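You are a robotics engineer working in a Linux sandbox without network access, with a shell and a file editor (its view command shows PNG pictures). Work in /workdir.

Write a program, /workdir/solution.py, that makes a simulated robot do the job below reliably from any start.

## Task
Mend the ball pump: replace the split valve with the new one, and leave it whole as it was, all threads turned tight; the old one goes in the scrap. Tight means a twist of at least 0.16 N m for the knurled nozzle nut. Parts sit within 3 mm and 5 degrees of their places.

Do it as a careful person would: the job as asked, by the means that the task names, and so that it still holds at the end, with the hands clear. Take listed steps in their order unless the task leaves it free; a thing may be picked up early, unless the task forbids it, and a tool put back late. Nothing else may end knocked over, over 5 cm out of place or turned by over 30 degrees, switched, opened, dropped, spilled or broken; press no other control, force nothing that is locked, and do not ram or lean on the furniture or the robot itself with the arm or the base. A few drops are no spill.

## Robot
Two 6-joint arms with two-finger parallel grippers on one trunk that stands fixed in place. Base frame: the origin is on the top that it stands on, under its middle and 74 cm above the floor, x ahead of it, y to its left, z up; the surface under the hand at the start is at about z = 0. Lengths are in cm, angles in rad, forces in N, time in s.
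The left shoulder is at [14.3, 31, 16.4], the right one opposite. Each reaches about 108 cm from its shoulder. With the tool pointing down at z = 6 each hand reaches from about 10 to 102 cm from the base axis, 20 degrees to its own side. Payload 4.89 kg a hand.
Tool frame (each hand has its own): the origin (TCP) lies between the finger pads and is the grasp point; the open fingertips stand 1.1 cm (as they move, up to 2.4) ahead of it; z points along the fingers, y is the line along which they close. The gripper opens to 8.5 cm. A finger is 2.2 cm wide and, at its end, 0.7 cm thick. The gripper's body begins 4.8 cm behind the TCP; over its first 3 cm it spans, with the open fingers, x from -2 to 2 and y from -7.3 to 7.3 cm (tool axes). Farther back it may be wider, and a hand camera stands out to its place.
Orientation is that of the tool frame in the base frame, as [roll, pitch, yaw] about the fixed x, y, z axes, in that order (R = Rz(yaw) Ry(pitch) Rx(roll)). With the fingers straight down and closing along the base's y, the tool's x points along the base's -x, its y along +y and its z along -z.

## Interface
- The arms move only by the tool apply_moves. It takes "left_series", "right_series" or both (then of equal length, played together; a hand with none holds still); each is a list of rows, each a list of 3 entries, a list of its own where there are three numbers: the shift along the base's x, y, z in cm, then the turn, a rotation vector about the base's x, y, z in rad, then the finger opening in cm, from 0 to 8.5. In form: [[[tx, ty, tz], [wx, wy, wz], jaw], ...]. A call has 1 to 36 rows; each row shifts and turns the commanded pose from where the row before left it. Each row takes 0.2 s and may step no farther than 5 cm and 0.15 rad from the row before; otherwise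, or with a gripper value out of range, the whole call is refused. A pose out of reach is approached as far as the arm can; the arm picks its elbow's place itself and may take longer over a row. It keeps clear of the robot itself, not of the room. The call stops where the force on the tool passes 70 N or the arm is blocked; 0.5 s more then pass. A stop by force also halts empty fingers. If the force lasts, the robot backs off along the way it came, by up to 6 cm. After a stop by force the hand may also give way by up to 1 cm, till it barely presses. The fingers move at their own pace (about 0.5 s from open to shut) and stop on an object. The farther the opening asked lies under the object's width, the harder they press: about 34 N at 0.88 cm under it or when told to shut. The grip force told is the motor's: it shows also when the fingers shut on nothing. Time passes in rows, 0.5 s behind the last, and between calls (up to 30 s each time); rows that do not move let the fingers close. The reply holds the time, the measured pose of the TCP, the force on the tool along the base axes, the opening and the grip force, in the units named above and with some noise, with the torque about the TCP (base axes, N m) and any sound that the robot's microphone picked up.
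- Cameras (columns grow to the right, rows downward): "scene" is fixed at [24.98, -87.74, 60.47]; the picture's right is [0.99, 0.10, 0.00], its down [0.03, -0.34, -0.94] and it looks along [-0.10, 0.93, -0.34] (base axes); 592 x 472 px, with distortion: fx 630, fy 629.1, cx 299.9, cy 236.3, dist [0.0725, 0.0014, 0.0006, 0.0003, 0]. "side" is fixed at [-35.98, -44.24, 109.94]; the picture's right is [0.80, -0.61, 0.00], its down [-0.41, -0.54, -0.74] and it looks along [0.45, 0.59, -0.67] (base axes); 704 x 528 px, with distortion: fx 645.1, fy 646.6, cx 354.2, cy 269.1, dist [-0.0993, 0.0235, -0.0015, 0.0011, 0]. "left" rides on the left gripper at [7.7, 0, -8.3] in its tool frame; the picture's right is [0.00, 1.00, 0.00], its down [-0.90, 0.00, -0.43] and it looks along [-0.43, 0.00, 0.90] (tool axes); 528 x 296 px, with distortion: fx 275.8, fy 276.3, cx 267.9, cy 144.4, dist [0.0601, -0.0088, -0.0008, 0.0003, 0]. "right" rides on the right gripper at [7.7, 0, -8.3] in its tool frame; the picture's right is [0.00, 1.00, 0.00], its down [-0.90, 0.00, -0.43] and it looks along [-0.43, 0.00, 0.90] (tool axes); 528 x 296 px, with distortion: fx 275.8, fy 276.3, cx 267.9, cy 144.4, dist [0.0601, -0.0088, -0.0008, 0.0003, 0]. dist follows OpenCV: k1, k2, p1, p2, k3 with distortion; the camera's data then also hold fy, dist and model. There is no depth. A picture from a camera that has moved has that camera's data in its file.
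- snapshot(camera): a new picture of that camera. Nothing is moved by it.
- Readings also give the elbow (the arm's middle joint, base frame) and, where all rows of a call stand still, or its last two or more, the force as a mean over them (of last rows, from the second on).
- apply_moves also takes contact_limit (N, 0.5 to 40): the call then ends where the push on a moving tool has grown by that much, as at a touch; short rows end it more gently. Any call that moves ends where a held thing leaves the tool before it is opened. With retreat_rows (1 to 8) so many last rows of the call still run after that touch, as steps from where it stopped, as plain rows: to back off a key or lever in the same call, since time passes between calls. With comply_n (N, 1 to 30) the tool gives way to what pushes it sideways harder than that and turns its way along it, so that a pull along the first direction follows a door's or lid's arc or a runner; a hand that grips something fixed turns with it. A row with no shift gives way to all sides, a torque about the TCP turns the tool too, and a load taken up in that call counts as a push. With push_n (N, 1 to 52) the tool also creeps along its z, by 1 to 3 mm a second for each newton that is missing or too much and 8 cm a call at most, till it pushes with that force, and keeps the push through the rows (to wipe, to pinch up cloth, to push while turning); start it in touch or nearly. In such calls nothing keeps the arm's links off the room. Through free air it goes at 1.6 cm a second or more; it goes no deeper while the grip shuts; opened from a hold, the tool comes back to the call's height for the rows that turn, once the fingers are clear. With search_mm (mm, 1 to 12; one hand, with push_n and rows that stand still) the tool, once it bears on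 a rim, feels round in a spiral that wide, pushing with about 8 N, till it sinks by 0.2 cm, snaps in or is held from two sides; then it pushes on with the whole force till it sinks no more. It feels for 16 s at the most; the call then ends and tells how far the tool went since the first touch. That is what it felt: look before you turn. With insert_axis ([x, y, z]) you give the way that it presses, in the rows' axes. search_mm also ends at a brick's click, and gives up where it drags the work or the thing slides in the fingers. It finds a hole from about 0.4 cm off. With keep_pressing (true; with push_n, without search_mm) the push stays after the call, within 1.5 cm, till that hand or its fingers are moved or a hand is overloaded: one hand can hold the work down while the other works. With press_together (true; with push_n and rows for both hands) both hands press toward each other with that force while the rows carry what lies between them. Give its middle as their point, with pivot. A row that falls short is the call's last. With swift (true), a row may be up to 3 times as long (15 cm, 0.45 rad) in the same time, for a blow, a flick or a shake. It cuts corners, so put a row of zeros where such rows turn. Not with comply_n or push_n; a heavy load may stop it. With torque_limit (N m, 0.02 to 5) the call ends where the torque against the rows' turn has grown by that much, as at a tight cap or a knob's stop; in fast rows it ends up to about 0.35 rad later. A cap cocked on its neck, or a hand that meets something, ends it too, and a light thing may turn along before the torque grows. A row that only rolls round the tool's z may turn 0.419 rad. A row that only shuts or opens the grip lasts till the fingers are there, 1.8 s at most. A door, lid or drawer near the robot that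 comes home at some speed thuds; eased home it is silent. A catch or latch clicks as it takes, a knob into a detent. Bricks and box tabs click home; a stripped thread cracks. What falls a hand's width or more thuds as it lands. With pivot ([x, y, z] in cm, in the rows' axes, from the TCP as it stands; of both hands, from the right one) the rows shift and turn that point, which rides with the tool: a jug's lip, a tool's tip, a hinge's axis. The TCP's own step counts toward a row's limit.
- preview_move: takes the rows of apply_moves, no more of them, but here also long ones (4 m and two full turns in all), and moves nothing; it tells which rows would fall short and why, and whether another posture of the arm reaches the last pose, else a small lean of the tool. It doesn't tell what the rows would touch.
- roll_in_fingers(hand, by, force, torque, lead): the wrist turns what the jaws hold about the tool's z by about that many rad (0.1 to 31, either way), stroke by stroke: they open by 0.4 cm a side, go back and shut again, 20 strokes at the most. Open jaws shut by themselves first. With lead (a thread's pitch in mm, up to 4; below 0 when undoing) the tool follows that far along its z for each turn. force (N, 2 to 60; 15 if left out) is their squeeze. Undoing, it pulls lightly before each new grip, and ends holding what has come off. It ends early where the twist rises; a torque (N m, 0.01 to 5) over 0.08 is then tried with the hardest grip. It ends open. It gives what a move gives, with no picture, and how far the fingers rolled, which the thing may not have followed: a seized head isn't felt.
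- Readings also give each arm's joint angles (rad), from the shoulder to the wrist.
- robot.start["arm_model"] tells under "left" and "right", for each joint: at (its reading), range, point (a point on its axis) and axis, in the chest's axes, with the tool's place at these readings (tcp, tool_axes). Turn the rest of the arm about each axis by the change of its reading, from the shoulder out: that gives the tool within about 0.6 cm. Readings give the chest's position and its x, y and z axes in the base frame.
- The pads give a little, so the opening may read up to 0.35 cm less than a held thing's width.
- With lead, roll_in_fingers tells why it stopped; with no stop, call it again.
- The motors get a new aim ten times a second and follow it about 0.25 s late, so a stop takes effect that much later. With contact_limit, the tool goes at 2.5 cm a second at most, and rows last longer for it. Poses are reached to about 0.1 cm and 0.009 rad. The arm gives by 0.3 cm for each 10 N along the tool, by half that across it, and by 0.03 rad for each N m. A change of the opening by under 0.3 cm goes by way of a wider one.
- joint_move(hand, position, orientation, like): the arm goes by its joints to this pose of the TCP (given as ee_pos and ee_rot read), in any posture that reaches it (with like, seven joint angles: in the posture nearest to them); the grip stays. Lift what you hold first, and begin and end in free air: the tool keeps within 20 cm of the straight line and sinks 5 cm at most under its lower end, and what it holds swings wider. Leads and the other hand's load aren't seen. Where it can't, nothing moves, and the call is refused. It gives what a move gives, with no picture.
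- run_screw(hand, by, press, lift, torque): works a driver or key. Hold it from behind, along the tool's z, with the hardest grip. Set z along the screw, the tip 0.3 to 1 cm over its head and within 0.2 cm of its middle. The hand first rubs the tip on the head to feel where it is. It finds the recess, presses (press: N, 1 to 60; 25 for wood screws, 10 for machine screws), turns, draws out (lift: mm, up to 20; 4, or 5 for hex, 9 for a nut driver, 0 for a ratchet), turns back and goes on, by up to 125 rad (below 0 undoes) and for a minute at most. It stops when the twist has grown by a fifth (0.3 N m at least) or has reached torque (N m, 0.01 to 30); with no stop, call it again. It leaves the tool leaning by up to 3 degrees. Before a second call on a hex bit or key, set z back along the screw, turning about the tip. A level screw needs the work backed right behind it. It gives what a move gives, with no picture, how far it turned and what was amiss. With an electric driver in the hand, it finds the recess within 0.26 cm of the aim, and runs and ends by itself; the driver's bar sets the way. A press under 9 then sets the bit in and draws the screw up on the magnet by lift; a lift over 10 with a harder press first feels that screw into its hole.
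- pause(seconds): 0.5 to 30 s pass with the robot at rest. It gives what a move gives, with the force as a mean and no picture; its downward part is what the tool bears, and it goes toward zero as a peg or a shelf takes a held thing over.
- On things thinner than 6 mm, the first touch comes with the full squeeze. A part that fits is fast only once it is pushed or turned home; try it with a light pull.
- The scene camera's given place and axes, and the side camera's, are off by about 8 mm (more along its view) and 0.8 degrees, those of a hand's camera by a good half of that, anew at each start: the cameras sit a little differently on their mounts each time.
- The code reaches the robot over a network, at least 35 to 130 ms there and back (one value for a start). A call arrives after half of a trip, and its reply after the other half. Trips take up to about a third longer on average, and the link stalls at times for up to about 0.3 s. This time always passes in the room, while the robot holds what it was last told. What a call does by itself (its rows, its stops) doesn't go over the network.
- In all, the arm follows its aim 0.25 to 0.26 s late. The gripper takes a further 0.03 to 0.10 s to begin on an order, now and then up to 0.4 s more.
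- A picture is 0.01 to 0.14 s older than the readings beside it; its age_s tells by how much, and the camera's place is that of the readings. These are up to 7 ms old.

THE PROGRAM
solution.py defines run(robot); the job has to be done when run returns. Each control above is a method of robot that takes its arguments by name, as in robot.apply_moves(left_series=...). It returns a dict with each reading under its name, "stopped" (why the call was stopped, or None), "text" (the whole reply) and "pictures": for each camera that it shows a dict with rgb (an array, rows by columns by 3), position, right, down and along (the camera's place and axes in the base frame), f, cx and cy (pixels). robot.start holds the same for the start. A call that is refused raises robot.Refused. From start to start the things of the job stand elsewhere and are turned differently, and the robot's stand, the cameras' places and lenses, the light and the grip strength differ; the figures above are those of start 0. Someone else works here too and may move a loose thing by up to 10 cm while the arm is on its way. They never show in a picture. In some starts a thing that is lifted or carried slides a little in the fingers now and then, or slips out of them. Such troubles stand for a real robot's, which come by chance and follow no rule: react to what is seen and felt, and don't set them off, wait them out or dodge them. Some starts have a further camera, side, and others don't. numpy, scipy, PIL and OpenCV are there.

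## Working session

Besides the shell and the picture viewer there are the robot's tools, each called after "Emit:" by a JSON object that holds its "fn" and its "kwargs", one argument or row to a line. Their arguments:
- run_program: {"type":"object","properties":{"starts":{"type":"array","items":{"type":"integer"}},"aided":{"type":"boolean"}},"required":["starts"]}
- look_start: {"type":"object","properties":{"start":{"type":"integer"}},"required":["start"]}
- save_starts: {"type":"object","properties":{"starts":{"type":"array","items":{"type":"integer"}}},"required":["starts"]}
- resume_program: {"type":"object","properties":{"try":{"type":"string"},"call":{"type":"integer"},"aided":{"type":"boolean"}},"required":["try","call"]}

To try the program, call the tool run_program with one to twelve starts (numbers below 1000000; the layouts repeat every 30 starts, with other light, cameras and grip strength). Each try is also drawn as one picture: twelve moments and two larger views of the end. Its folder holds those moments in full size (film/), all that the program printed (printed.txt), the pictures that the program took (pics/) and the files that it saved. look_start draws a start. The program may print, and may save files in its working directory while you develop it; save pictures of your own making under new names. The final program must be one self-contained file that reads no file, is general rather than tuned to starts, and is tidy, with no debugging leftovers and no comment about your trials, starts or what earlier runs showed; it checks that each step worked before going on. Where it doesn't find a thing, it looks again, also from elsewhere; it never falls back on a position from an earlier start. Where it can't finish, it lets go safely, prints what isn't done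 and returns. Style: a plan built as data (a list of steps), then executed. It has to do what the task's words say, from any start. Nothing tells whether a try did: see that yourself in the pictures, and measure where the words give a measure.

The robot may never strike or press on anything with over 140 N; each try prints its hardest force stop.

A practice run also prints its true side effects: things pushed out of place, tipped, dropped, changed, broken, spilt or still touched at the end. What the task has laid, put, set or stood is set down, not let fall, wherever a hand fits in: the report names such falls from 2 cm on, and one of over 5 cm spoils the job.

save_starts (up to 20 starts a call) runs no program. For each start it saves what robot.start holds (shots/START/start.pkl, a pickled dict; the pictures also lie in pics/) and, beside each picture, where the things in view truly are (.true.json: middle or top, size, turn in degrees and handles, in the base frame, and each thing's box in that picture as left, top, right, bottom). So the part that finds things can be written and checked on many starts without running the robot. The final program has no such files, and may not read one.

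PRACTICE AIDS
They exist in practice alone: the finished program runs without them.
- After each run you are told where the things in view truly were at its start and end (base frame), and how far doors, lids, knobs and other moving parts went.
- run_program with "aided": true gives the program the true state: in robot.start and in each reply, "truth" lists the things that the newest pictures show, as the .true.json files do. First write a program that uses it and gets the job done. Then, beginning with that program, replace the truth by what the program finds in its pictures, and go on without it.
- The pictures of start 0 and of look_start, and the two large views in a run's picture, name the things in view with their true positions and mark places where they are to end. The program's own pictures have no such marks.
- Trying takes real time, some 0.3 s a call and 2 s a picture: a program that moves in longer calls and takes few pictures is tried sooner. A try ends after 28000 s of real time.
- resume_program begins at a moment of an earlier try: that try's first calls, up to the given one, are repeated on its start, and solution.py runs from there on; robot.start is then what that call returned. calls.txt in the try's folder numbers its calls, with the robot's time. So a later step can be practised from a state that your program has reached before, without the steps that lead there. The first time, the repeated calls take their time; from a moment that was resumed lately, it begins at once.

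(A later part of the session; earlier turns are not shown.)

```bash
cd /workdir && cat src/things.py && cat src/dev.py
```

```text
# ---------------------------------------------------------------- the things of the job

Place = namedtuple('Place', 'foot axis')
Solid = namedtuple('Solid', 'owner material points')


def posture(place):
    return 'upright' if place.axis[2] > 0.7 else 'inverted' if place.axis[2] < -0.7 else 'lying'


def on_table(p):
    return -8 < p[0] < 62 and -35 < p[1] < 62


def yaw_of(vector):
    return float(np.arctan2(vector[1], vector[0]))


def circle(centre, axis, radius):
    across = unit(np.cross(axis, [1, 0, 0] if abs(axis[0]) < 0.7 else [0, 1, 0]))
    angles = np.linspace(0, 2 * np.pi, 20, endpoint=False)[:, None]
    return centre + radius * (np.cos(angles) * across + np.sin(angles) * np.cross(axis, across))


def oblong(centre, yaw, length, width):
    corners = [[i * length / 2, j * width / 2, 0] for i in (-1, 1) for j in (-1, 1)]
    return centre + corners @ turn(yaw * UP).T


@dataclass(eq=False)
class Part:
    """A turned part. Heights count from its foot."""
    name: str
    sections: list        # from the foot up: material and rings as (height, radius)
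    width: float          # where the fingers hold it
    grip: float           # height of the fingertips
    seat: float           # height of its foot over the table when it is in the pump
    rest: float = 0.0     # it lies this much over its seat until it is screwed down
    bore: tuple = ()      # radius of the hole through it, at its foot and at its top
    droop: float = 0.0    # lying on its side, its top end points down by this angle

    @property
    def height(self):
        return self.sections[-1][1][-1][0]

    @property
    def radius(self):
        return max(r for _, rings in self.sections for _, r in rings)

    @property
    def material(self):
        return self.sections[0][0]

    def middle(self, place):
        return place.foot + self.height / 2 * place.axis

    def lying(self, middle, yaw, floor):
        axis = np.cos(self.droop) * level(yaw) - np.sin(self.droop) * UP
        return Place(at_height(at_height(middle, 0) - self.height / 2 * axis, floor + self.radius), axis)

    def reversed(self, place):
        return Place(place.foot + self.height * place.axis, -place.axis)

    def solids(self, place, eye):
        """Its convex pieces, the one farthest from the eye first."""
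        foot, axis = place
        pieces = [Solid(self, material, np.vstack([circle(foot + h * axis, axis, r) for h, r in rings]))
                  for material, rings in self.sections]
        if (eye - self.middle(place)) @ axis < 0:
            pieces.reverse()
        if self.bore:
            ends = [circle(foot + h * axis, axis, r) for h, r in zip((0, self.height), self.bore)]
            pieces.append(Solid(self, 'hole', np.vstack(ends)))
        return pieces


VALVE_RINGS = [(0, 0.55), (0.15, 0.7), (2.25, 0.7), (2.4, 0.55)]
OLD_VALVE = Part('split valve', [('brown', VALVE_RINGS)], width=1.4, grip=1.42, seat=13.6)
NEW_VALVE = Part('new valve', [('green', VALVE_RINGS)], width=1.4, grip=1.42, seat=13.6)
NOZZLE = Part('nozzle', [('brass', [(0, 1.15), (0.25, 1.15)]),
                         ('brass', [(0.25, 0.95), (2.25, 0.95), (2.75, 0.5)]),
                         ('brass', [(2.75, 0.5), (3.7, 0.45)]),
                         ('black', [(3.7, 0.4), (4.1, 0.4), (4.9, 0.18)])],
              width=1.9, grip=0.5, seat=14.8, droop=0.11)
NUT = Part('nozzle nut', [('black', [(0, 1.62), (1.8, 1.62)])],
           width=3.25, grip=0.25, seat=13.9, rest=0.48, bore=(1.2, 1.0))
HEAD_TOP, NECK_TOP, PUMP_TOP = 13.6, 14.8, 19.7
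PLATE_SIZE, HOLDER_SIZE, SCREW_SPACING = (13.2, 8.6, 0.6), (9.2, 4.4, 2.6), (11.37, 6.82, 0.8)
TRAY_SIZE, TRAY_FLOOR = (12.0, 9.0, 2.8), 0.4
LEAFLET_LEAN, LEAFLET_WIDTH, LEAFLET_LENGTH = 0.49, 42.0, 30.0


def pump_solids(spot, yaw, stack, eye, lift=0.0):
    """The pump's head with these parts on it, the last one raised by `lift`, in the order of painting."""
    def drum(owner, material, radius, low, high):
        return Solid(owner, material, np.vstack([circle(at_height(spot, z), UP, radius) for z in (low, high)]))

    head = [oblong(at_height(spot, z), yaw, 3.3, 3.3) for z in (12.6, HEAD_TOP)]
    solids = [Solid('head', 'black', np.vstack(head)), drum('neck', 'brass', 1.2, HEAD_TOP, NECK_TOP),
              drum('bore', 'black', 0.75, NECK_TOP, NECK_TOP)]
    for part in stack:
        foot = at_height(spot, part.seat + (lift if part is stack[-1] else 0))
        if part is NOZZLE:
            solids += NOZZLE.solids(Place(foot, UP), eye)
        elif part is NUT:
            top = foot[2] + NUT.height
            solids += [drum(NUT, 'black', NUT.radius, foot[2], top),
                       drum(NOZZLE, 'brass', 0.95, top, max(top, NECK_TOP + 2.25))]
            solids += NOZZLE.solids(Place(at_height(spot, NECK_TOP), UP), eye)[2:]
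        else:
            solids.append(drum(part, part.material, 0.68, max(NECK_TOP, foot[2]), foot[2] + part.height - 0.07))
    return solids


def tray_solids(x, y, yaw):
    corners = [oblong([x, y, z], yaw, TRAY_SIZE[0] - 0.2, TRAY_SIZE[1] - 0.2) for z in (0, TRAY_SIZE[2])]
    return [Solid('tray', 'red', np.vstack(corners))]


class Bench:
    """Where the things on the table were last seen."""

    def __init__(self):
        self.plate = None     # middle and yaw of the plate that holds the pump
        self.pump = None      # the pump's axis at its top, where it has some play
        self.stack = []       # the parts on the pump, from the bottom up
        self.lift = 0.0       # how far the uppermost is over its seat
        self.loose = {}       # the places of parts that are neither on the pump nor in the hand
        self.tray = None      # middle and yaw
        self.leaflet = None   # middle of the lower edge, yaw and width

    def places(self):
        lifts = [0.0] * (len(self.stack) - 1) + [self.lift]
        mounted = {part: Place(at_height(self.pump, part.seat + lift), UP) for part, lift in zip(self.stack, lifts)}
        return {**self.loose, **mounted}

    def seated(self, part):
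        return part in self.stack and (part is not self.stack[-1] or self.lift < part.rest + 0.35)

    def floor(self, p):
        """The height of what a thing at p stands on."""
        for thing, size, height in ((self.tray, TRAY_SIZE, TRAY_FLOOR), (self.plate, HOLDER_SIZE, HOLDER_SIZE[2]),
                                    (self.plate, PLATE_SIZE, PLATE_SIZE[2])):
            if thing and np.all(np.abs((p - thing[0]) @ turn(thing[1] * UP))[:2] < np.array(size[:2]) / 2):
                return height
        return 0.0

    def tall_things(self):
        blocks = list(ROBOT_BLOCKS)
        if self.plate:
            blocks += [column(self.pump, 2.2, HEAD_TOP), column(self.pump, 1.2, NECK_TOP)]
        if self.leaflet:
            edge, yaw, width = self.leaflet
            axes = turn(yaw * UP) @ turn([0, LEAFLET_LEAN, 0])
            half = np.array([4.0, width / 2, LEAFLET_LENGTH / 2])
            blocks.append(Block(edge + axes @ (half * [1, 0, 1]), half, 0, axes))
        return blocks

    def screens(self):
        """Convex bodies behind which the table cannot be seen."""
        blocks = self.tall_things() + [column(self.pump, part.radius, part.seat + part.height + 0.6) for part in self.stack]
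        return [block.outline() for block in blocks]

    def obstacles(self, but=None):
        blocks = self.tall_things()
        if self.plate:
            blocks += [Block(at_height(self.plate[0], size[2] / 2), np.array(size) / 2, 0, turn(self.plate[1] * UP))
                       for size in (PLATE_SIZE, HOLDER_SIZE)]
        if self.tray:
            middle, axes = at_height(self.tray[0], TRAY_SIZE[2] / 2), turn(self.tray[1] * UP)
            for k, side in product((0, 1), (-1, 1)):
                half = np.array(TRAY_SIZE) / 2
                centre = middle + side * (half[k] - 0.2) * axes[:, k]
                half[k] = 0.25
                blocks.append(Block(centre, half, 0, axes))
        for part, place in self.places().items():
            if part is not but:
                middle = part.middle(place)
                reach = part.radius if posture(place) != 'lying' else max(part.radius, part.height / 2)
                blocks.append(column(middle, reach, middle[2] + (part.height / 2 if posture(place) != 'lying' else part.radius)))
        return blocks


# ================= development only
import pickle as _pickle, time as _time, traceback as _tb
np.set_printoptions(precision=2, suppress=True, linewidth=200)
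_out = open('out.txt', 'w'); _LOG = []; _W = []; _print = print
def note(*a):
    _print('%6.1f' % (_W[0].hand.reply['clock'] if _W else 0), *a, file=_out, flush=True)
def print(*a):
    _print(*a); note('>>>', *a)
def _short(x):
    if isinstance(x, Part): return x.name
    if isinstance(x, Place): return 'Place(%s %s)' % (x.foot, x.axis)
    if isinstance(x, float): return '%.2f' % x
    if isinstance(x, (list, tuple)): return '[' + ', '.join(_short(q) for q in x[:4]) + ']'
    if isinstance(x, np.ndarray) and x.size > 6: return '#'
    if isinstance(x, (View, Bench, Camera)): return ''
    return str(x)
_depth = [0]
def _wrap(name, f, skip=0, enter=False):
    def g(*a, **k):
        if enter: note('  ' * _depth[0] + name, *[_short(x) for x in a[skip:]])
        _depth[0] += 1; t = _time.process_time()
        try: r = f(*a, **k)
        finally: _depth[0] -= 1
        if not enter: note('  ' * _depth[0] + name, *[_short(x) for x in a[skip:]], '->', _short(r), '(%.1fs)' % (_time.process_time() - t))
        return r
    return g
for _n in ('find_plate', 'find_tray', 'find_leaflet', 'check_place', 'sight_part', 'sight_pump', 'nozzle_lift', 'is_bare', 'calibrate'):
    globals()[_n] = _wrap(_n, globals()[_n], 1)
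for _n in ('inspect', 'find', 'pick_up', 'set_down', 'take_off', 'unscrew', 'recover', 'lower', 'let_go'):
    setattr(Work, _n, _wrap(_n, getattr(Work, _n), 1, True))
PLAN[:] = [s._replace(action=_wrap('STEP ' + s.task, s.action, 9, True)) for s in PLAN]
def _patch(cls, name, after):
    f = getattr(cls, name)
    def g(self, *a, **k):
        r = f(self, *a, **k); after(self, r, *a, **k); return r
    setattr(cls, name, g)
_TN = {'split valve': 'split valve', 'new valve': 'valve', 'nozzle': 'pump nozzle', 'nozzle nut': 'knurled nozzle nut'}
def _look(self):
    reply = self.robot.snapshot(camera='right'); picture = reply['pictures']['right']
    self.camera = self.camera or Camera(picture, self.hand.pose)
    b = self.bench; self.truth = {t['name']: t for t in reply.get('truth') or []}
    _LOG.append(dict(tag=__import__('sys')._getframe(1).f_code.co_name + '<' + __import__('sys')._getframe(2).f_code.co_name, pic=picture, truth=reply.get('truth'), pose=self.hand.pose,
                     jaw=float(self.hand.reading('width')), held=self.held and self.held.name, hold=self.hold and tuple(self.hold), mount=(self.camera.place, self.camera.axes), table=self.camera.table,
                     bench=dict(plate=b.plate, pump=b.pump, stack=[p.name for p in b.stack], tray=b.tray, leaflet=b.leaflet)))
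    note('  ' * _depth[0] + 'PIC', len(_LOG) - 1, _LOG[-1]['tag'], self.hand.pose[0], *['| %s %s t%d' % (n, self.truth[t]['centre'], self.truth[t]['tilt']) for n, t in _TN.items() if t in self.truth and self.truth[t]['centre'][2] < 12])
    return View(self.camera, picture['rgb'], self.hand.pose, float(self.hand.reading('width')))
Work.look = _look
def _hold(self, r, *a):
    t = self.truth.get(_TN[self.held.name]); p, R = self.hand.pose
    note('  ' * _depth[0] + 'hold', self.held.name, self.hold.foot, 'lean %.2f' % self.upright_lean(), 'w', self.hand.reading('width'), 'err', (self.held.middle(self.held_place((p, R))) - t['centre']) @ R if t else '')
_patch(Work, 'check_hold', _hold); _patch(Work, 'close_on', _hold)
_patch(Work, '__init__', lambda self, r, *a: _W.append(self))
_patch(Work, 'touch_down', lambda self, r, z, *a: note('  ' * _depth[0] + 'touch', r, self.hand.pose[0], 'foot', self.held_place(self.hand.pose).foot))
_patch(Work, 'choose', lambda self, r, o, but=None, *a: note('  ' * _depth[0] + 'choose cost %.2f heading %.2f lean %.2f jaw %.1f room %.1f' % (o[r].cost, yaw_of(-o[r].pose[1][:, 0]), np.arcsin(-o[r].pose[1][2, 0]), o[r].jaw, self.room(o[r].pose, o[r].jaw, self.bench.obstacles(but)))))
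_patch(Hand, 'feel_in', lambda self, r, *a: note('  ' * _depth[0] + 'feel', self.pose[0], self.stopped[30:130]))
_patch(Hand, 'roll', lambda self, r, **k: note('  ' * _depth[0] + 'roll', self.reply.get('fingers rolled'), self.pose[0], self.reading('width'), self.stopped))
_patch(Hand, 'follow', lambda self, r, *a, **k: None if r or k.get('contact_limit') or k.get('push_n') else note('FOLLOW FAILED', self.side, self.pose[0], self.reply['text'][:400]))
_run = run
def run(robot):
    t = _time.time()
    try: globals().get('experiment', _run)(robot)
    except Exception:
        print(_tb.format_exc()[-900:])
    finally:
        _pickle.dump(_LOG, open('log.pkl', 'wb')); note('real', _time.time() - t)
```

```bash
cd /workdir && cat src/vision.py
```

```text
# ---------------------------------------------------------------- seeing

def ramp(x, zero, one):
    return np.clip((x - zero) / (one - zero), 0, 1)


def table_colour(rgb):
    """The commonest colour in the middle of a picture of the table."""
    pixels = cv2.blur(rgb, (5, 5))[20:190:2, 110:-110:2].reshape(-1, 3) + 1.0
    tint = np.log(pixels[:, [0, 2]] / pixels[:, [1]])
    centre = np.median(tint, axis=0)
    for reach in (0.1, 0.06, 0.04, 0.03, 0.03):
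        near = np.linalg.norm(tint - centre, axis=1) < reach
        centre = tint[near].mean(axis=0)
    return np.median(pixels[near, 1]) * np.exp([centre[0], 0, centre[1]])


class Camera:
    """The right hand's camera: its lens, its mount on the tool and how the table looks to it."""

    def __init__(self, picture, tool):
        p, R = tool
        self.focal = np.array([picture['f'], picture['fy']])
        self.centre = np.array([picture['cx'], picture['cy']])
        self.distortion = np.array(picture['dist'], float)
        self.given = ((picture['position'] - p) @ R,
                      R.T @ np.column_stack([picture[name] for name in ('right', 'down', 'along')]))
        self.table = table_colour(picture['rgb'])
        self.correct(np.zeros(6))

    def correct(self, error):
        self.place, self.axes = self.given[0] + error[:3], self.given[1] @ turn(error[3:6])

    def pose_to_see(self, target, distance, heading, slant):
        """The tool pose from which the target, seen at this slant from the vertical, is clear of the fingers."""
        sight = self.axes @ unit([0, -0.1, 1])
        R = pointing_down(heading, slant - np.arctan2(-sight[0], sight[2]))
        return target - R @ (self.place + distance * sight), R


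class View:
    """One picture, and the means to measure in it."""

    def __init__(self, camera, rgb, tool, jaw):
        self.camera, self.rgb, self.tool = camera, rgb, tool
        self.size = rgb.shape[:2]
        self.hidden = self.cover(self.fingers(jaw))
        self.maps = {}

    @property
    def eye(self):
        return self.tool[0] + self.tool[1] @ self.camera.place

    def project(self, points):
        q = (points - self.eye) @ self.tool[1] @ self.camera.axes
        x, y = np.moveaxis(q[..., :2] / np.maximum(q[..., 2:], 0.5), -1, 0)
        k1, k2, p1, p2, k3 = self.camera.distortion
        rr = np.minimum(x * x + y * y, 2.0)
        gain = 1 + rr * (k1 + rr * (k2 + rr * k3)) + 2 * (p1 * y + p2 * x)
        return np.stack([x * gain + p2 * rr, y * gain + p1 * rr], -1) * self.camera.focal + self.camera.centre

    def rays(self, pixels):
        flat = (np.reshape(pixels, (-1, 1, 2)) - self.camera.centre) / self.camera.focal
        flat = cv2.undistortPoints(flat, np.eye(3), self.camera.distortion)[:, 0]
        rays = np.column_stack([flat, np.ones(len(flat))]) @ (self.tool[1] @ self.camera.axes).T
        return rays / np.linalg.norm(rays, axis=1, keepdims=True)

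    def on_level(self, pixels, z):
        rays = self.rays(pixels)
        return self.eye + rays * (z - self.eye[2]) / np.minimum(rays[:, 2:], -0.05)

    def from_above(self, image, centre, z, reach, step):
        """The image laid on the level z round the centre: rows along y, columns along x."""
        ticks = np.arange(-round(reach / step), round(reach / step) + 1) * step
        grid = np.stack(np.meshgrid(centre[0] + ticks, centre[1] + ticks, [z]), -1)[:, :, 0]
        pixels = self.project(grid).astype(np.float32)
        return cv2.remap(image.astype(np.float32), pixels[..., 0], pixels[..., 1], cv2.INTER_LINEAR)

    def fingers(self, jaw):
        """Convex pieces round the gripper's pads and links."""
        tip = FINGERTIP - 1.3 * (jaw / WIDE_OPEN) ** 3
        pad = [(0.05, tip + 0.15), (0.95, tip + 0.15), (1.5, tip - 2.5), (0.05, -3)]
        link = [(0.1, tip - 2.4), (2.9, tip - 2.6), (5.2, tip - 5.5), (5, -6), (0.1, -6)]
        p, R = self.tool
        return [p + np.array([[x, side * (jaw / 2 + y), z] for y, z in outline for x in (-1.3, 1.3)]) @ R.T
                for side in (-1, 1) for outline in (pad, link)]

    def cover(self, bodies):
        """The pixels that these convex bodies cover."""
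        mask = np.zeros(self.size, np.uint8)
        for points in bodies:
            cv2.fillConvexPoly(mask, cv2.convexHull(self.project(points).round().astype(np.int32)), 1)
        return mask > 0

    def likeness(self, material):
        """For each pixel, from 0 to 1, how much it looks like this material."""
        if material not in self.maps:
            colour = cv2.GaussianBlur((self.rgb / self.camera.table).astype(np.float32), (0, 0), 0.7) + 0.02
            red, blue = np.log(colour[..., 0] / colour[..., 1]), np.log(colour[..., 2] / colour[..., 1])
            light = colour.max(axis=2)
            around = cv2.blur(cv2.dilate(np.minimum(light, 1), np.ones((31, 31))), (31, 31))
            tests = {
                'table': [ramp(np.hypot(red, blue), 0.09, 0.05), ramp(light, 0.25, 0.35)],
                'green': [ramp(red, -0.2, -0.55), ramp(blue, 0.0, -0.15)],
                'red': [ramp(red, 0.25, 0.5), ramp(blue, -0.35, -0.2)],
                'blue': [ramp(blue, 0.25, 0.35), ramp(red, -0.15, -0.3)],
                'brass': [ramp(blue, -0.12, -0.34), ramp(abs(red - 0.1), 0.3, 0.17), ramp(light, 0.08, 0.16)],
                'brown': [ramp(red, 0.03, 0.11), ramp(red, 0.5, 0.35), ramp(blue, -0.03, -0.11),
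                          ramp(blue + 1.2 * red, -0.28, -0.16)],
                'black': [ramp(light / np.maximum(around, 0.5), 0.55, 0.3), ramp(np.hypot(red, blue), 0.5, 0.3)],
            }
            self.maps = {name: np.prod(factors, axis=0) for name, factors in tests.items()}
            self.maps['brass'] = np.maximum(self.maps['brass'], 0.6 * ramp(light, 1.15, 1.35) * (blue < -0.03))
        return self.maps[material]

    def blobs(self, material, hidden):
        """The patches of this material: their pixels, as columns and rows."""
        mask = ((self.likeness(material) > 0.5) & ~self.hidden & ~hidden).astype(np.uint8)
        count, labels, stats, _ = cv2.connectedComponentsWithStats(cv2.morphologyEx(mask, cv2.MORPH_CLOSE, np.ones((3, 3))))
        return [np.argwhere(labels == k)[:, ::-1] for k in range(1, count) if stats[k, cv2.CC_STAT_AREA] >= 12]


class Canvas:
    """The piece of a view round a thing, on which models of the thing are painted and compared."""

    def __init__(self, view, solids, margin, hidden=False):
        self.view = view
        points = np.vstack([solid.points for solid in solids])
        pixels = view.project(points)
        border = margin * view.camera.focal[0] / np.linalg.norm(points.mean(axis=0) - view.eye) + 3
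        last = np.array(view.size[::-1])
        self.corner = np.clip(pixels.min(axis=0) - border, 0, last - 2).astype(int)
        far = np.clip(pixels.max(axis=0) + border, self.corner + 2, last).astype(int)
        self.window = np.s_[self.corner[1]:far[1], self.corner[0]:far[0]]
        self.zoom = int(np.clip(300 // (far - self.corner).max(), 1, 5))
        self.open = self.enlarged(~(view.hidden | hidden))
        self.votes = {}

    def enlarged(self, image):
        return cv2.resize(image[self.window].astype(np.float32), None, fx=self.zoom, fy=self.zoom)

    def paint(self, solids):
        """For each pixel the number, from 1 on, of the solid that shows there."""
        labels = np.zeros(self.open.shape, np.uint8)
        for number, solid in enumerate(solids, 1):
            pixels = (self.view.project(solid.points) - self.corner + 0.5) * self.zoom - 0.5
            pixels = np.clip(16 * pixels, -1e6, 1e6).round().astype(np.int32)
            if solid.material == 'hole':
                ends = [cv2.fillConvexPoly(np.zeros_like(labels), end, 1, shift=4) for end in np.split(pixels, 2)]
                labels[(ends[0] & ends[1]) > 0] = 0
            else:
                cv2.fillConvexPoly(labels, cv2.convexHull(pixels), number, shift=4)
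        return labels

    def balance(self, solids, owner=None):
        """The pixels that agree with the model less those that don't; of all solids, or of one owner's."""
        labels, total = self.paint(solids), 0.0
        for number, solid in enumerate(solids, 1):
            if solid.material != 'hole' and owner in (None, solid.owner):
                if solid.material not in self.votes:
                    self.votes[solid.material] = (2 * self.enlarged(self.view.likeness(solid.material)) - 1) * self.open
                mask = cv2.compare(labels, number, cv2.CMP_EQ)
                total += cv2.countNonZero(mask) * cv2.mean(self.votes[solid.material], mask)[0]
        return total / self.zoom ** 2

    def agreement(self, solids, owner=None):
        """From -1 to 1: how well the picture bears the model out."""
        painted = np.isin(self.paint(solids), [k for k, solid in enumerate(solids, 1) if owner in (None, solid.owner)])
        seen = max(self.open[painted].sum(), 0.6 * painted.sum(), 20 * self.zoom ** 2)
        return self.balance(solids, owner) * self.zoom ** 2 / seen

    def fit(self, model, guess, steps, halvings=5):
        """The parameters near the guess at which the model matches best."""
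        best, steps = np.array(guess, float), np.array(steps, float)
        top = self.balance(model(best))
        moves = [np.array(move) for move in product((0, -1, 1), repeat=len(best)) if 0 < np.abs(move).sum() <= 2]
        for _ in range(halvings):
            for _ in range(6):
                scores = [self.balance(model(best + move * steps)) for move in moves]
                if max(scores) <= top:
                    break
                best, top = best + moves[np.argmax(scores)] * steps, max(scores)
            steps /= 2
        return best


def find_screws(view, centre, yaws, reach):
    """The holder plate's middle and yaw as this view has them, and its four screws' pixels (NaN if not seen)."""
    step, height = 0.06, SCREW_SPACING[2]
    ticks = np.arange(-11, 12) * step
    spot = ramp(np.hypot(*np.meshgrid(ticks, ticks)), 0.48, 0.36).astype(np.float32)
    light = view.from_above(view.rgb[..., :2].mean(axis=2), centre, height, reach + 8.5, step)
    light += np.random.default_rng(0).normal(0, 4, light.shape).astype(np.float32)
    match = cv2.matchTemplate(light, spot, cv2.TM_CCOEFF_NORMED)
    middle, span = len(match) // 2, round(reach / step)
    wide = cv2.dilate(np.maximum(match, 0), np.ones((5, 5))) ** 2

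    def window(image, offset, half):
        x, y = (offset[:2] / step).round().astype(int) + middle
        return image[y - half:y + half + 1, x - half:x + half + 1]

    sums = [sum(window(wide, corner, span) for corner in oblong(np.zeros(3), yaw, *SCREW_SPACING[:2])) for yaw in yaws]
    k, row, column_ = np.unravel_index(np.argmax(sums), np.shape(sums))
    shift = np.array([column_ - span, row - span, 0]) * step
    pixels = np.full((4, 2), np.nan)
    for i, corner in enumerate(oblong(shift, yaws[k], *SCREW_SPACING[:2])):
        patch = window(match, corner, 7)
        if patch.max() > 0.65:
            weights = np.maximum(patch - 0.8 * patch.max(), 0)
            offset = [(weights.sum(axis=a) * np.arange(-7, 8)).sum() / weights.sum() for a in (0, 1)]
            point = at_height(centre[:2] + ((corner[:2] / step).round() + offset) * step, height)
            pixels[i] = view.project(point)
    return at_height(centre, 0) + shift, yaws[k], pixels


def calibrate(camera, sightings, centre, yaw):
    """Corrects the camera's mount so that all sightings of the screws agree.

    Returns the plate's middle and yaw, and the typical miss in pixels."""
    def misses(x):
        camera.correct(x)
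        screws = oblong([x[6], x[7], SCREW_SPACING[2] + x[9]], x[8], *SCREW_SPACING[:2])
        seen = np.concatenate([(view.project(screws) - pixels).ravel() for view, pixels in sightings])
        return np.concatenate([seen[np.isfinite(seen)], 0.4 * x[:3], 25 * x[3:6], 3 * x[9:]])

    x = np.r_[np.zeros(6), centre[:2], yaw, 0]
    for scale in (2.0, 0.4):
        x = least_squares(misses, x, loss='cauchy', f_scale=scale).x
    return at_height(x[6:8], 0), x[8], np.median(np.abs(misses(x)[:-7]))


def points_in_space(views):
    """The points on which the features of two views agree."""
    sift, features, points = cv2.SIFT_create(contrastThreshold=0.02), [], [np.zeros((0, 3))]
    for view in views:
        grey = cv2.GaussianBlur(view.rgb[..., 1], (0, 0), 0.6) / view.camera.table[1]
        grey = np.clip(200 * np.sqrt(grey), 0, 255).astype(np.uint8)
        keys, looks = sift.detectAndCompute(grey, (~view.hidden).astype(np.uint8))
        if len(keys) > 1:
            features.append((view.eye, view.rays([key.pt for key in keys]), np.sqrt(looks / looks.sum(axis=1)[:, None])))
    for (eye, rays, looks), (other_eye, other_rays, other_looks) in combinations(features, 2):
        distance = np.sqrt(np.maximum(2 - 2 * looks @ other_looks.T, 0))
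        nearest = np.sort(distance, axis=1)
        clear = nearest[:, 0] < 0.85 * nearest[:, 1]
        a, b, base = rays[clear], other_rays[distance.argmin(axis=1)[clear]], other_eye - eye
        normal = np.cross(a, b)
        angle = np.maximum(np.linalg.norm(normal, axis=1), 1e-6)
        depth = (np.cross(base, b) * normal).sum(axis=1) / angle ** 2
        met = (angle > 0.15) & (depth > 5) & (np.abs(normal @ base) / angle < 0.004 * depth)
        points.append(eye + a[met] * depth[met, None])
    return np.vstack(points)


def find_leaflet(points, pump):
    """The leaflet as the slanted plane that holds most points: its lower edge's middle, yaw and width at the most."""
    far = np.hypot(*(points - pump)[:, :2].T)
    points = points[(points[:, 2] > 1.5) & (points[:, 2] < 27) & (far > 9) & (far < 48)]
    best = 12, None, None
    for yaw in np.arange(0, 2 * np.pi, 0.015):
        edge = points @ (level(yaw) - np.tan(LEAFLET_LEAN) * UP)
        together = np.abs(edge[:, None] - edge) < 0.4
        counts = together.sum(axis=1) * (edge > pump @ level(yaw))
        if counts.max(initial=0) > best[0]:
            best = counts.max(), yaw, points[together[counts.argmax()]]
    _, yaw, sheet = best
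    if sheet is None:
        return None
    edge = np.median(sheet @ (level(yaw) - np.tan(LEAFLET_LEAN) * UP))
    left, right = np.percentile(sheet @ level(yaw + np.pi / 2), [2, 98])
    width = max(LEAFLET_WIDTH, 2 * LEAFLET_WIDTH - (right - left))
    return edge * level(yaw) + (left + right) / 2 * level(yaw + np.pi / 2), yaw, width


def find_plate(view, bench):
    """The middle and yaw of the plate under the pump: a blue patch with four screws round it."""
    for pixels in sorted(view.blobs('blue', view.cover(bench.screens())), key=len, reverse=True)[:8]:
        guess = view.on_level(pixels.mean(axis=0), HOLDER_SIZE[2])[0]
        middle, yaw, screws = find_screws(view, guess, np.arange(0, np.pi, 0.035), 4.5)
        if np.isfinite(screws).all() and view.from_above(view.likeness('table'), middle, 1, 2.5, 0.5).mean() < 0.5:
            return middle, yaw
    return None


def find_tray(view, bench, held=()):
    """The middle and yaw of the scrap tray."""
    hidden = view.cover(bench.screens() + list(held))
    for pixels in sorted(view.blobs('red', hidden), key=len, reverse=True)[:3]:
        (x, y), sides, angle = cv2.minAreaRect(view.on_level(pixels, 2.0)[:, :2].astype(np.float32))
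        if 6 < min(sides) and 9 < max(sides) < 18:
            guess = [x, y, np.radians(angle) + (np.pi / 2 if sides[0] < sides[1] else 0)]
            canvas = Canvas(view, tray_solids(*guess), 3, hidden)
            x, y, yaw = canvas.fit(lambda q: tray_solids(*q), guess, [0.8, 0.8, 0.15], 4)
            if canvas.agreement(tray_solids(x, y, yaw)) > 0.7:
                return np.array([x, y, 0]), yaw
    return None


def refit(canvas, part, place, halvings=5):
    """The place near this one, in the same posture, at which the part best matches the picture."""
    lying = posture(place) == 'lying'

    def moved(x):
        swing, middle = turn(x[2] * UP) if lying else np.eye(3), part.middle(place)
        return Place(middle + at_height(x, 0) + swing @ (place.foot - middle), swing @ place.axis)

    steps = [0.3, 0.3, 0.2] if lying else [0.3, 0.3]
    return moved(canvas.fit(lambda x: part.solids(moved(x), canvas.view.eye), np.zeros(len(steps)), steps, halvings))


def check_place(view, bench, part, place):
    """The part's exact place if it is still about there."""
    canvas = Canvas(view, part.solids(place, view.eye), 1.5, view.cover(bench.screens()))
    place = refit(canvas, part, place)
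    return place if canvas.agreement(part.solids(place, view.eye)) > 0.45 else None


def sight_part(view, bench, part, near=None):
    """Where the picture may show the loose part: each place with its certainty, the best first."""
    hidden, sightings = view.cover(bench.screens()), []
    for pixels in view.blobs(part.material, hidden):
        spot = view.on_level(pixels.mean(axis=0), 1.1)[0]
        depth = (spot - view.eye) @ view.tool[1] @ view.camera.axes[:, 2]
        size = len(pixels) * (depth / view.camera.focal[0]) ** 2 / (2 * part.radius * part.height)
        if not 0.25 < size < 3 or not on_table(spot) or (near is not None and apart(spot, near) > 12):
            continue
        floor = bench.floor(spot)
        spot = view.on_level(pixels.mean(axis=0), floor + 1.1)[0]
        yaws = np.arange(0, 2 * np.pi if part.droop else np.pi, np.pi / 4)
        places = [Place(at_height(spot, floor), UP)] + [part.lying(spot, yaw, floor) for yaw in yaws]
        canvas = Canvas(view, part.solids(places[0], view.eye), 3, hidden)

        def merit(place):
            return canvas.balance(part.solids(place, view.eye))

        lying = max((refit(canvas, part, place, 1) for place in places[1:]), key=merit)
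        place = max(refit(canvas, part, places[0]), refit(canvas, part, lying), key=merit)
        sightings.append((min(canvas.agreement(part.solids(place, view.eye)), merit(place) / len(pixels)), place))
    return sorted(sightings, key=lambda sighting: -sighting[0])


def sight_pump(view, bench, stack, held=()):
    """For this stack of parts: the pump's axis, the uppermost part's lift and the certainty."""
    def model(x):
        return pump_solids(x, bench.plate[1], stack, view.eye, x[2] if len(x) > 2 else 0)

    hidden = cv2.dilate(view.cover(held).astype(np.uint8), np.ones((5, 5))) > 0
    guess = list(bench.pump[:2]) + ([0.2] if stack and not held else [])
    canvas = Canvas(view, model(guess), 1.6, hidden)
    x = canvas.fit(model, guess, [0.2, 0.2, 0.4][:len(guess)])
    certainty = canvas.agreement(model(x), stack[-1] if stack else 'neck')
    if not stack and not held:
        certainty = min(certainty, canvas.agreement(model(x), 'bore'))
    return at_height(x, 0), x[2] if len(x) > 2 else 0.0, certainty


def nozzle_lift(view, bench):
    """How far the nozzle's stem and tip stand over their usual height."""
    def model(x):
        return NOZZLE.solids(Place(at_height(bench.pump, NOZZLE.seat + x[0]), UP), view.eye)[2:]

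    canvas = Canvas(view, model([1]), 2)
    return max((canvas.fit(model, [lift], [0.3], 3) for lift in (0, 2)), key=lambda x: canvas.balance(model(x)))[0]


def is_bare(view, spot, held):
    """Whether nothing but table shows round the spot."""
    seen = view.cover([circle(spot, UP, 2.5)]) & ~view.hidden
    seen &= cv2.dilate(view.cover(held).astype(np.uint8), np.ones((9, 9))) == 0
    things = np.max([view.likeness(material) for material in ('green', 'red', 'brass', 'brown', 'black')], axis=0)
    return (things[seen] > 0.6).sum() <= 0.08 * seen.sum()
```

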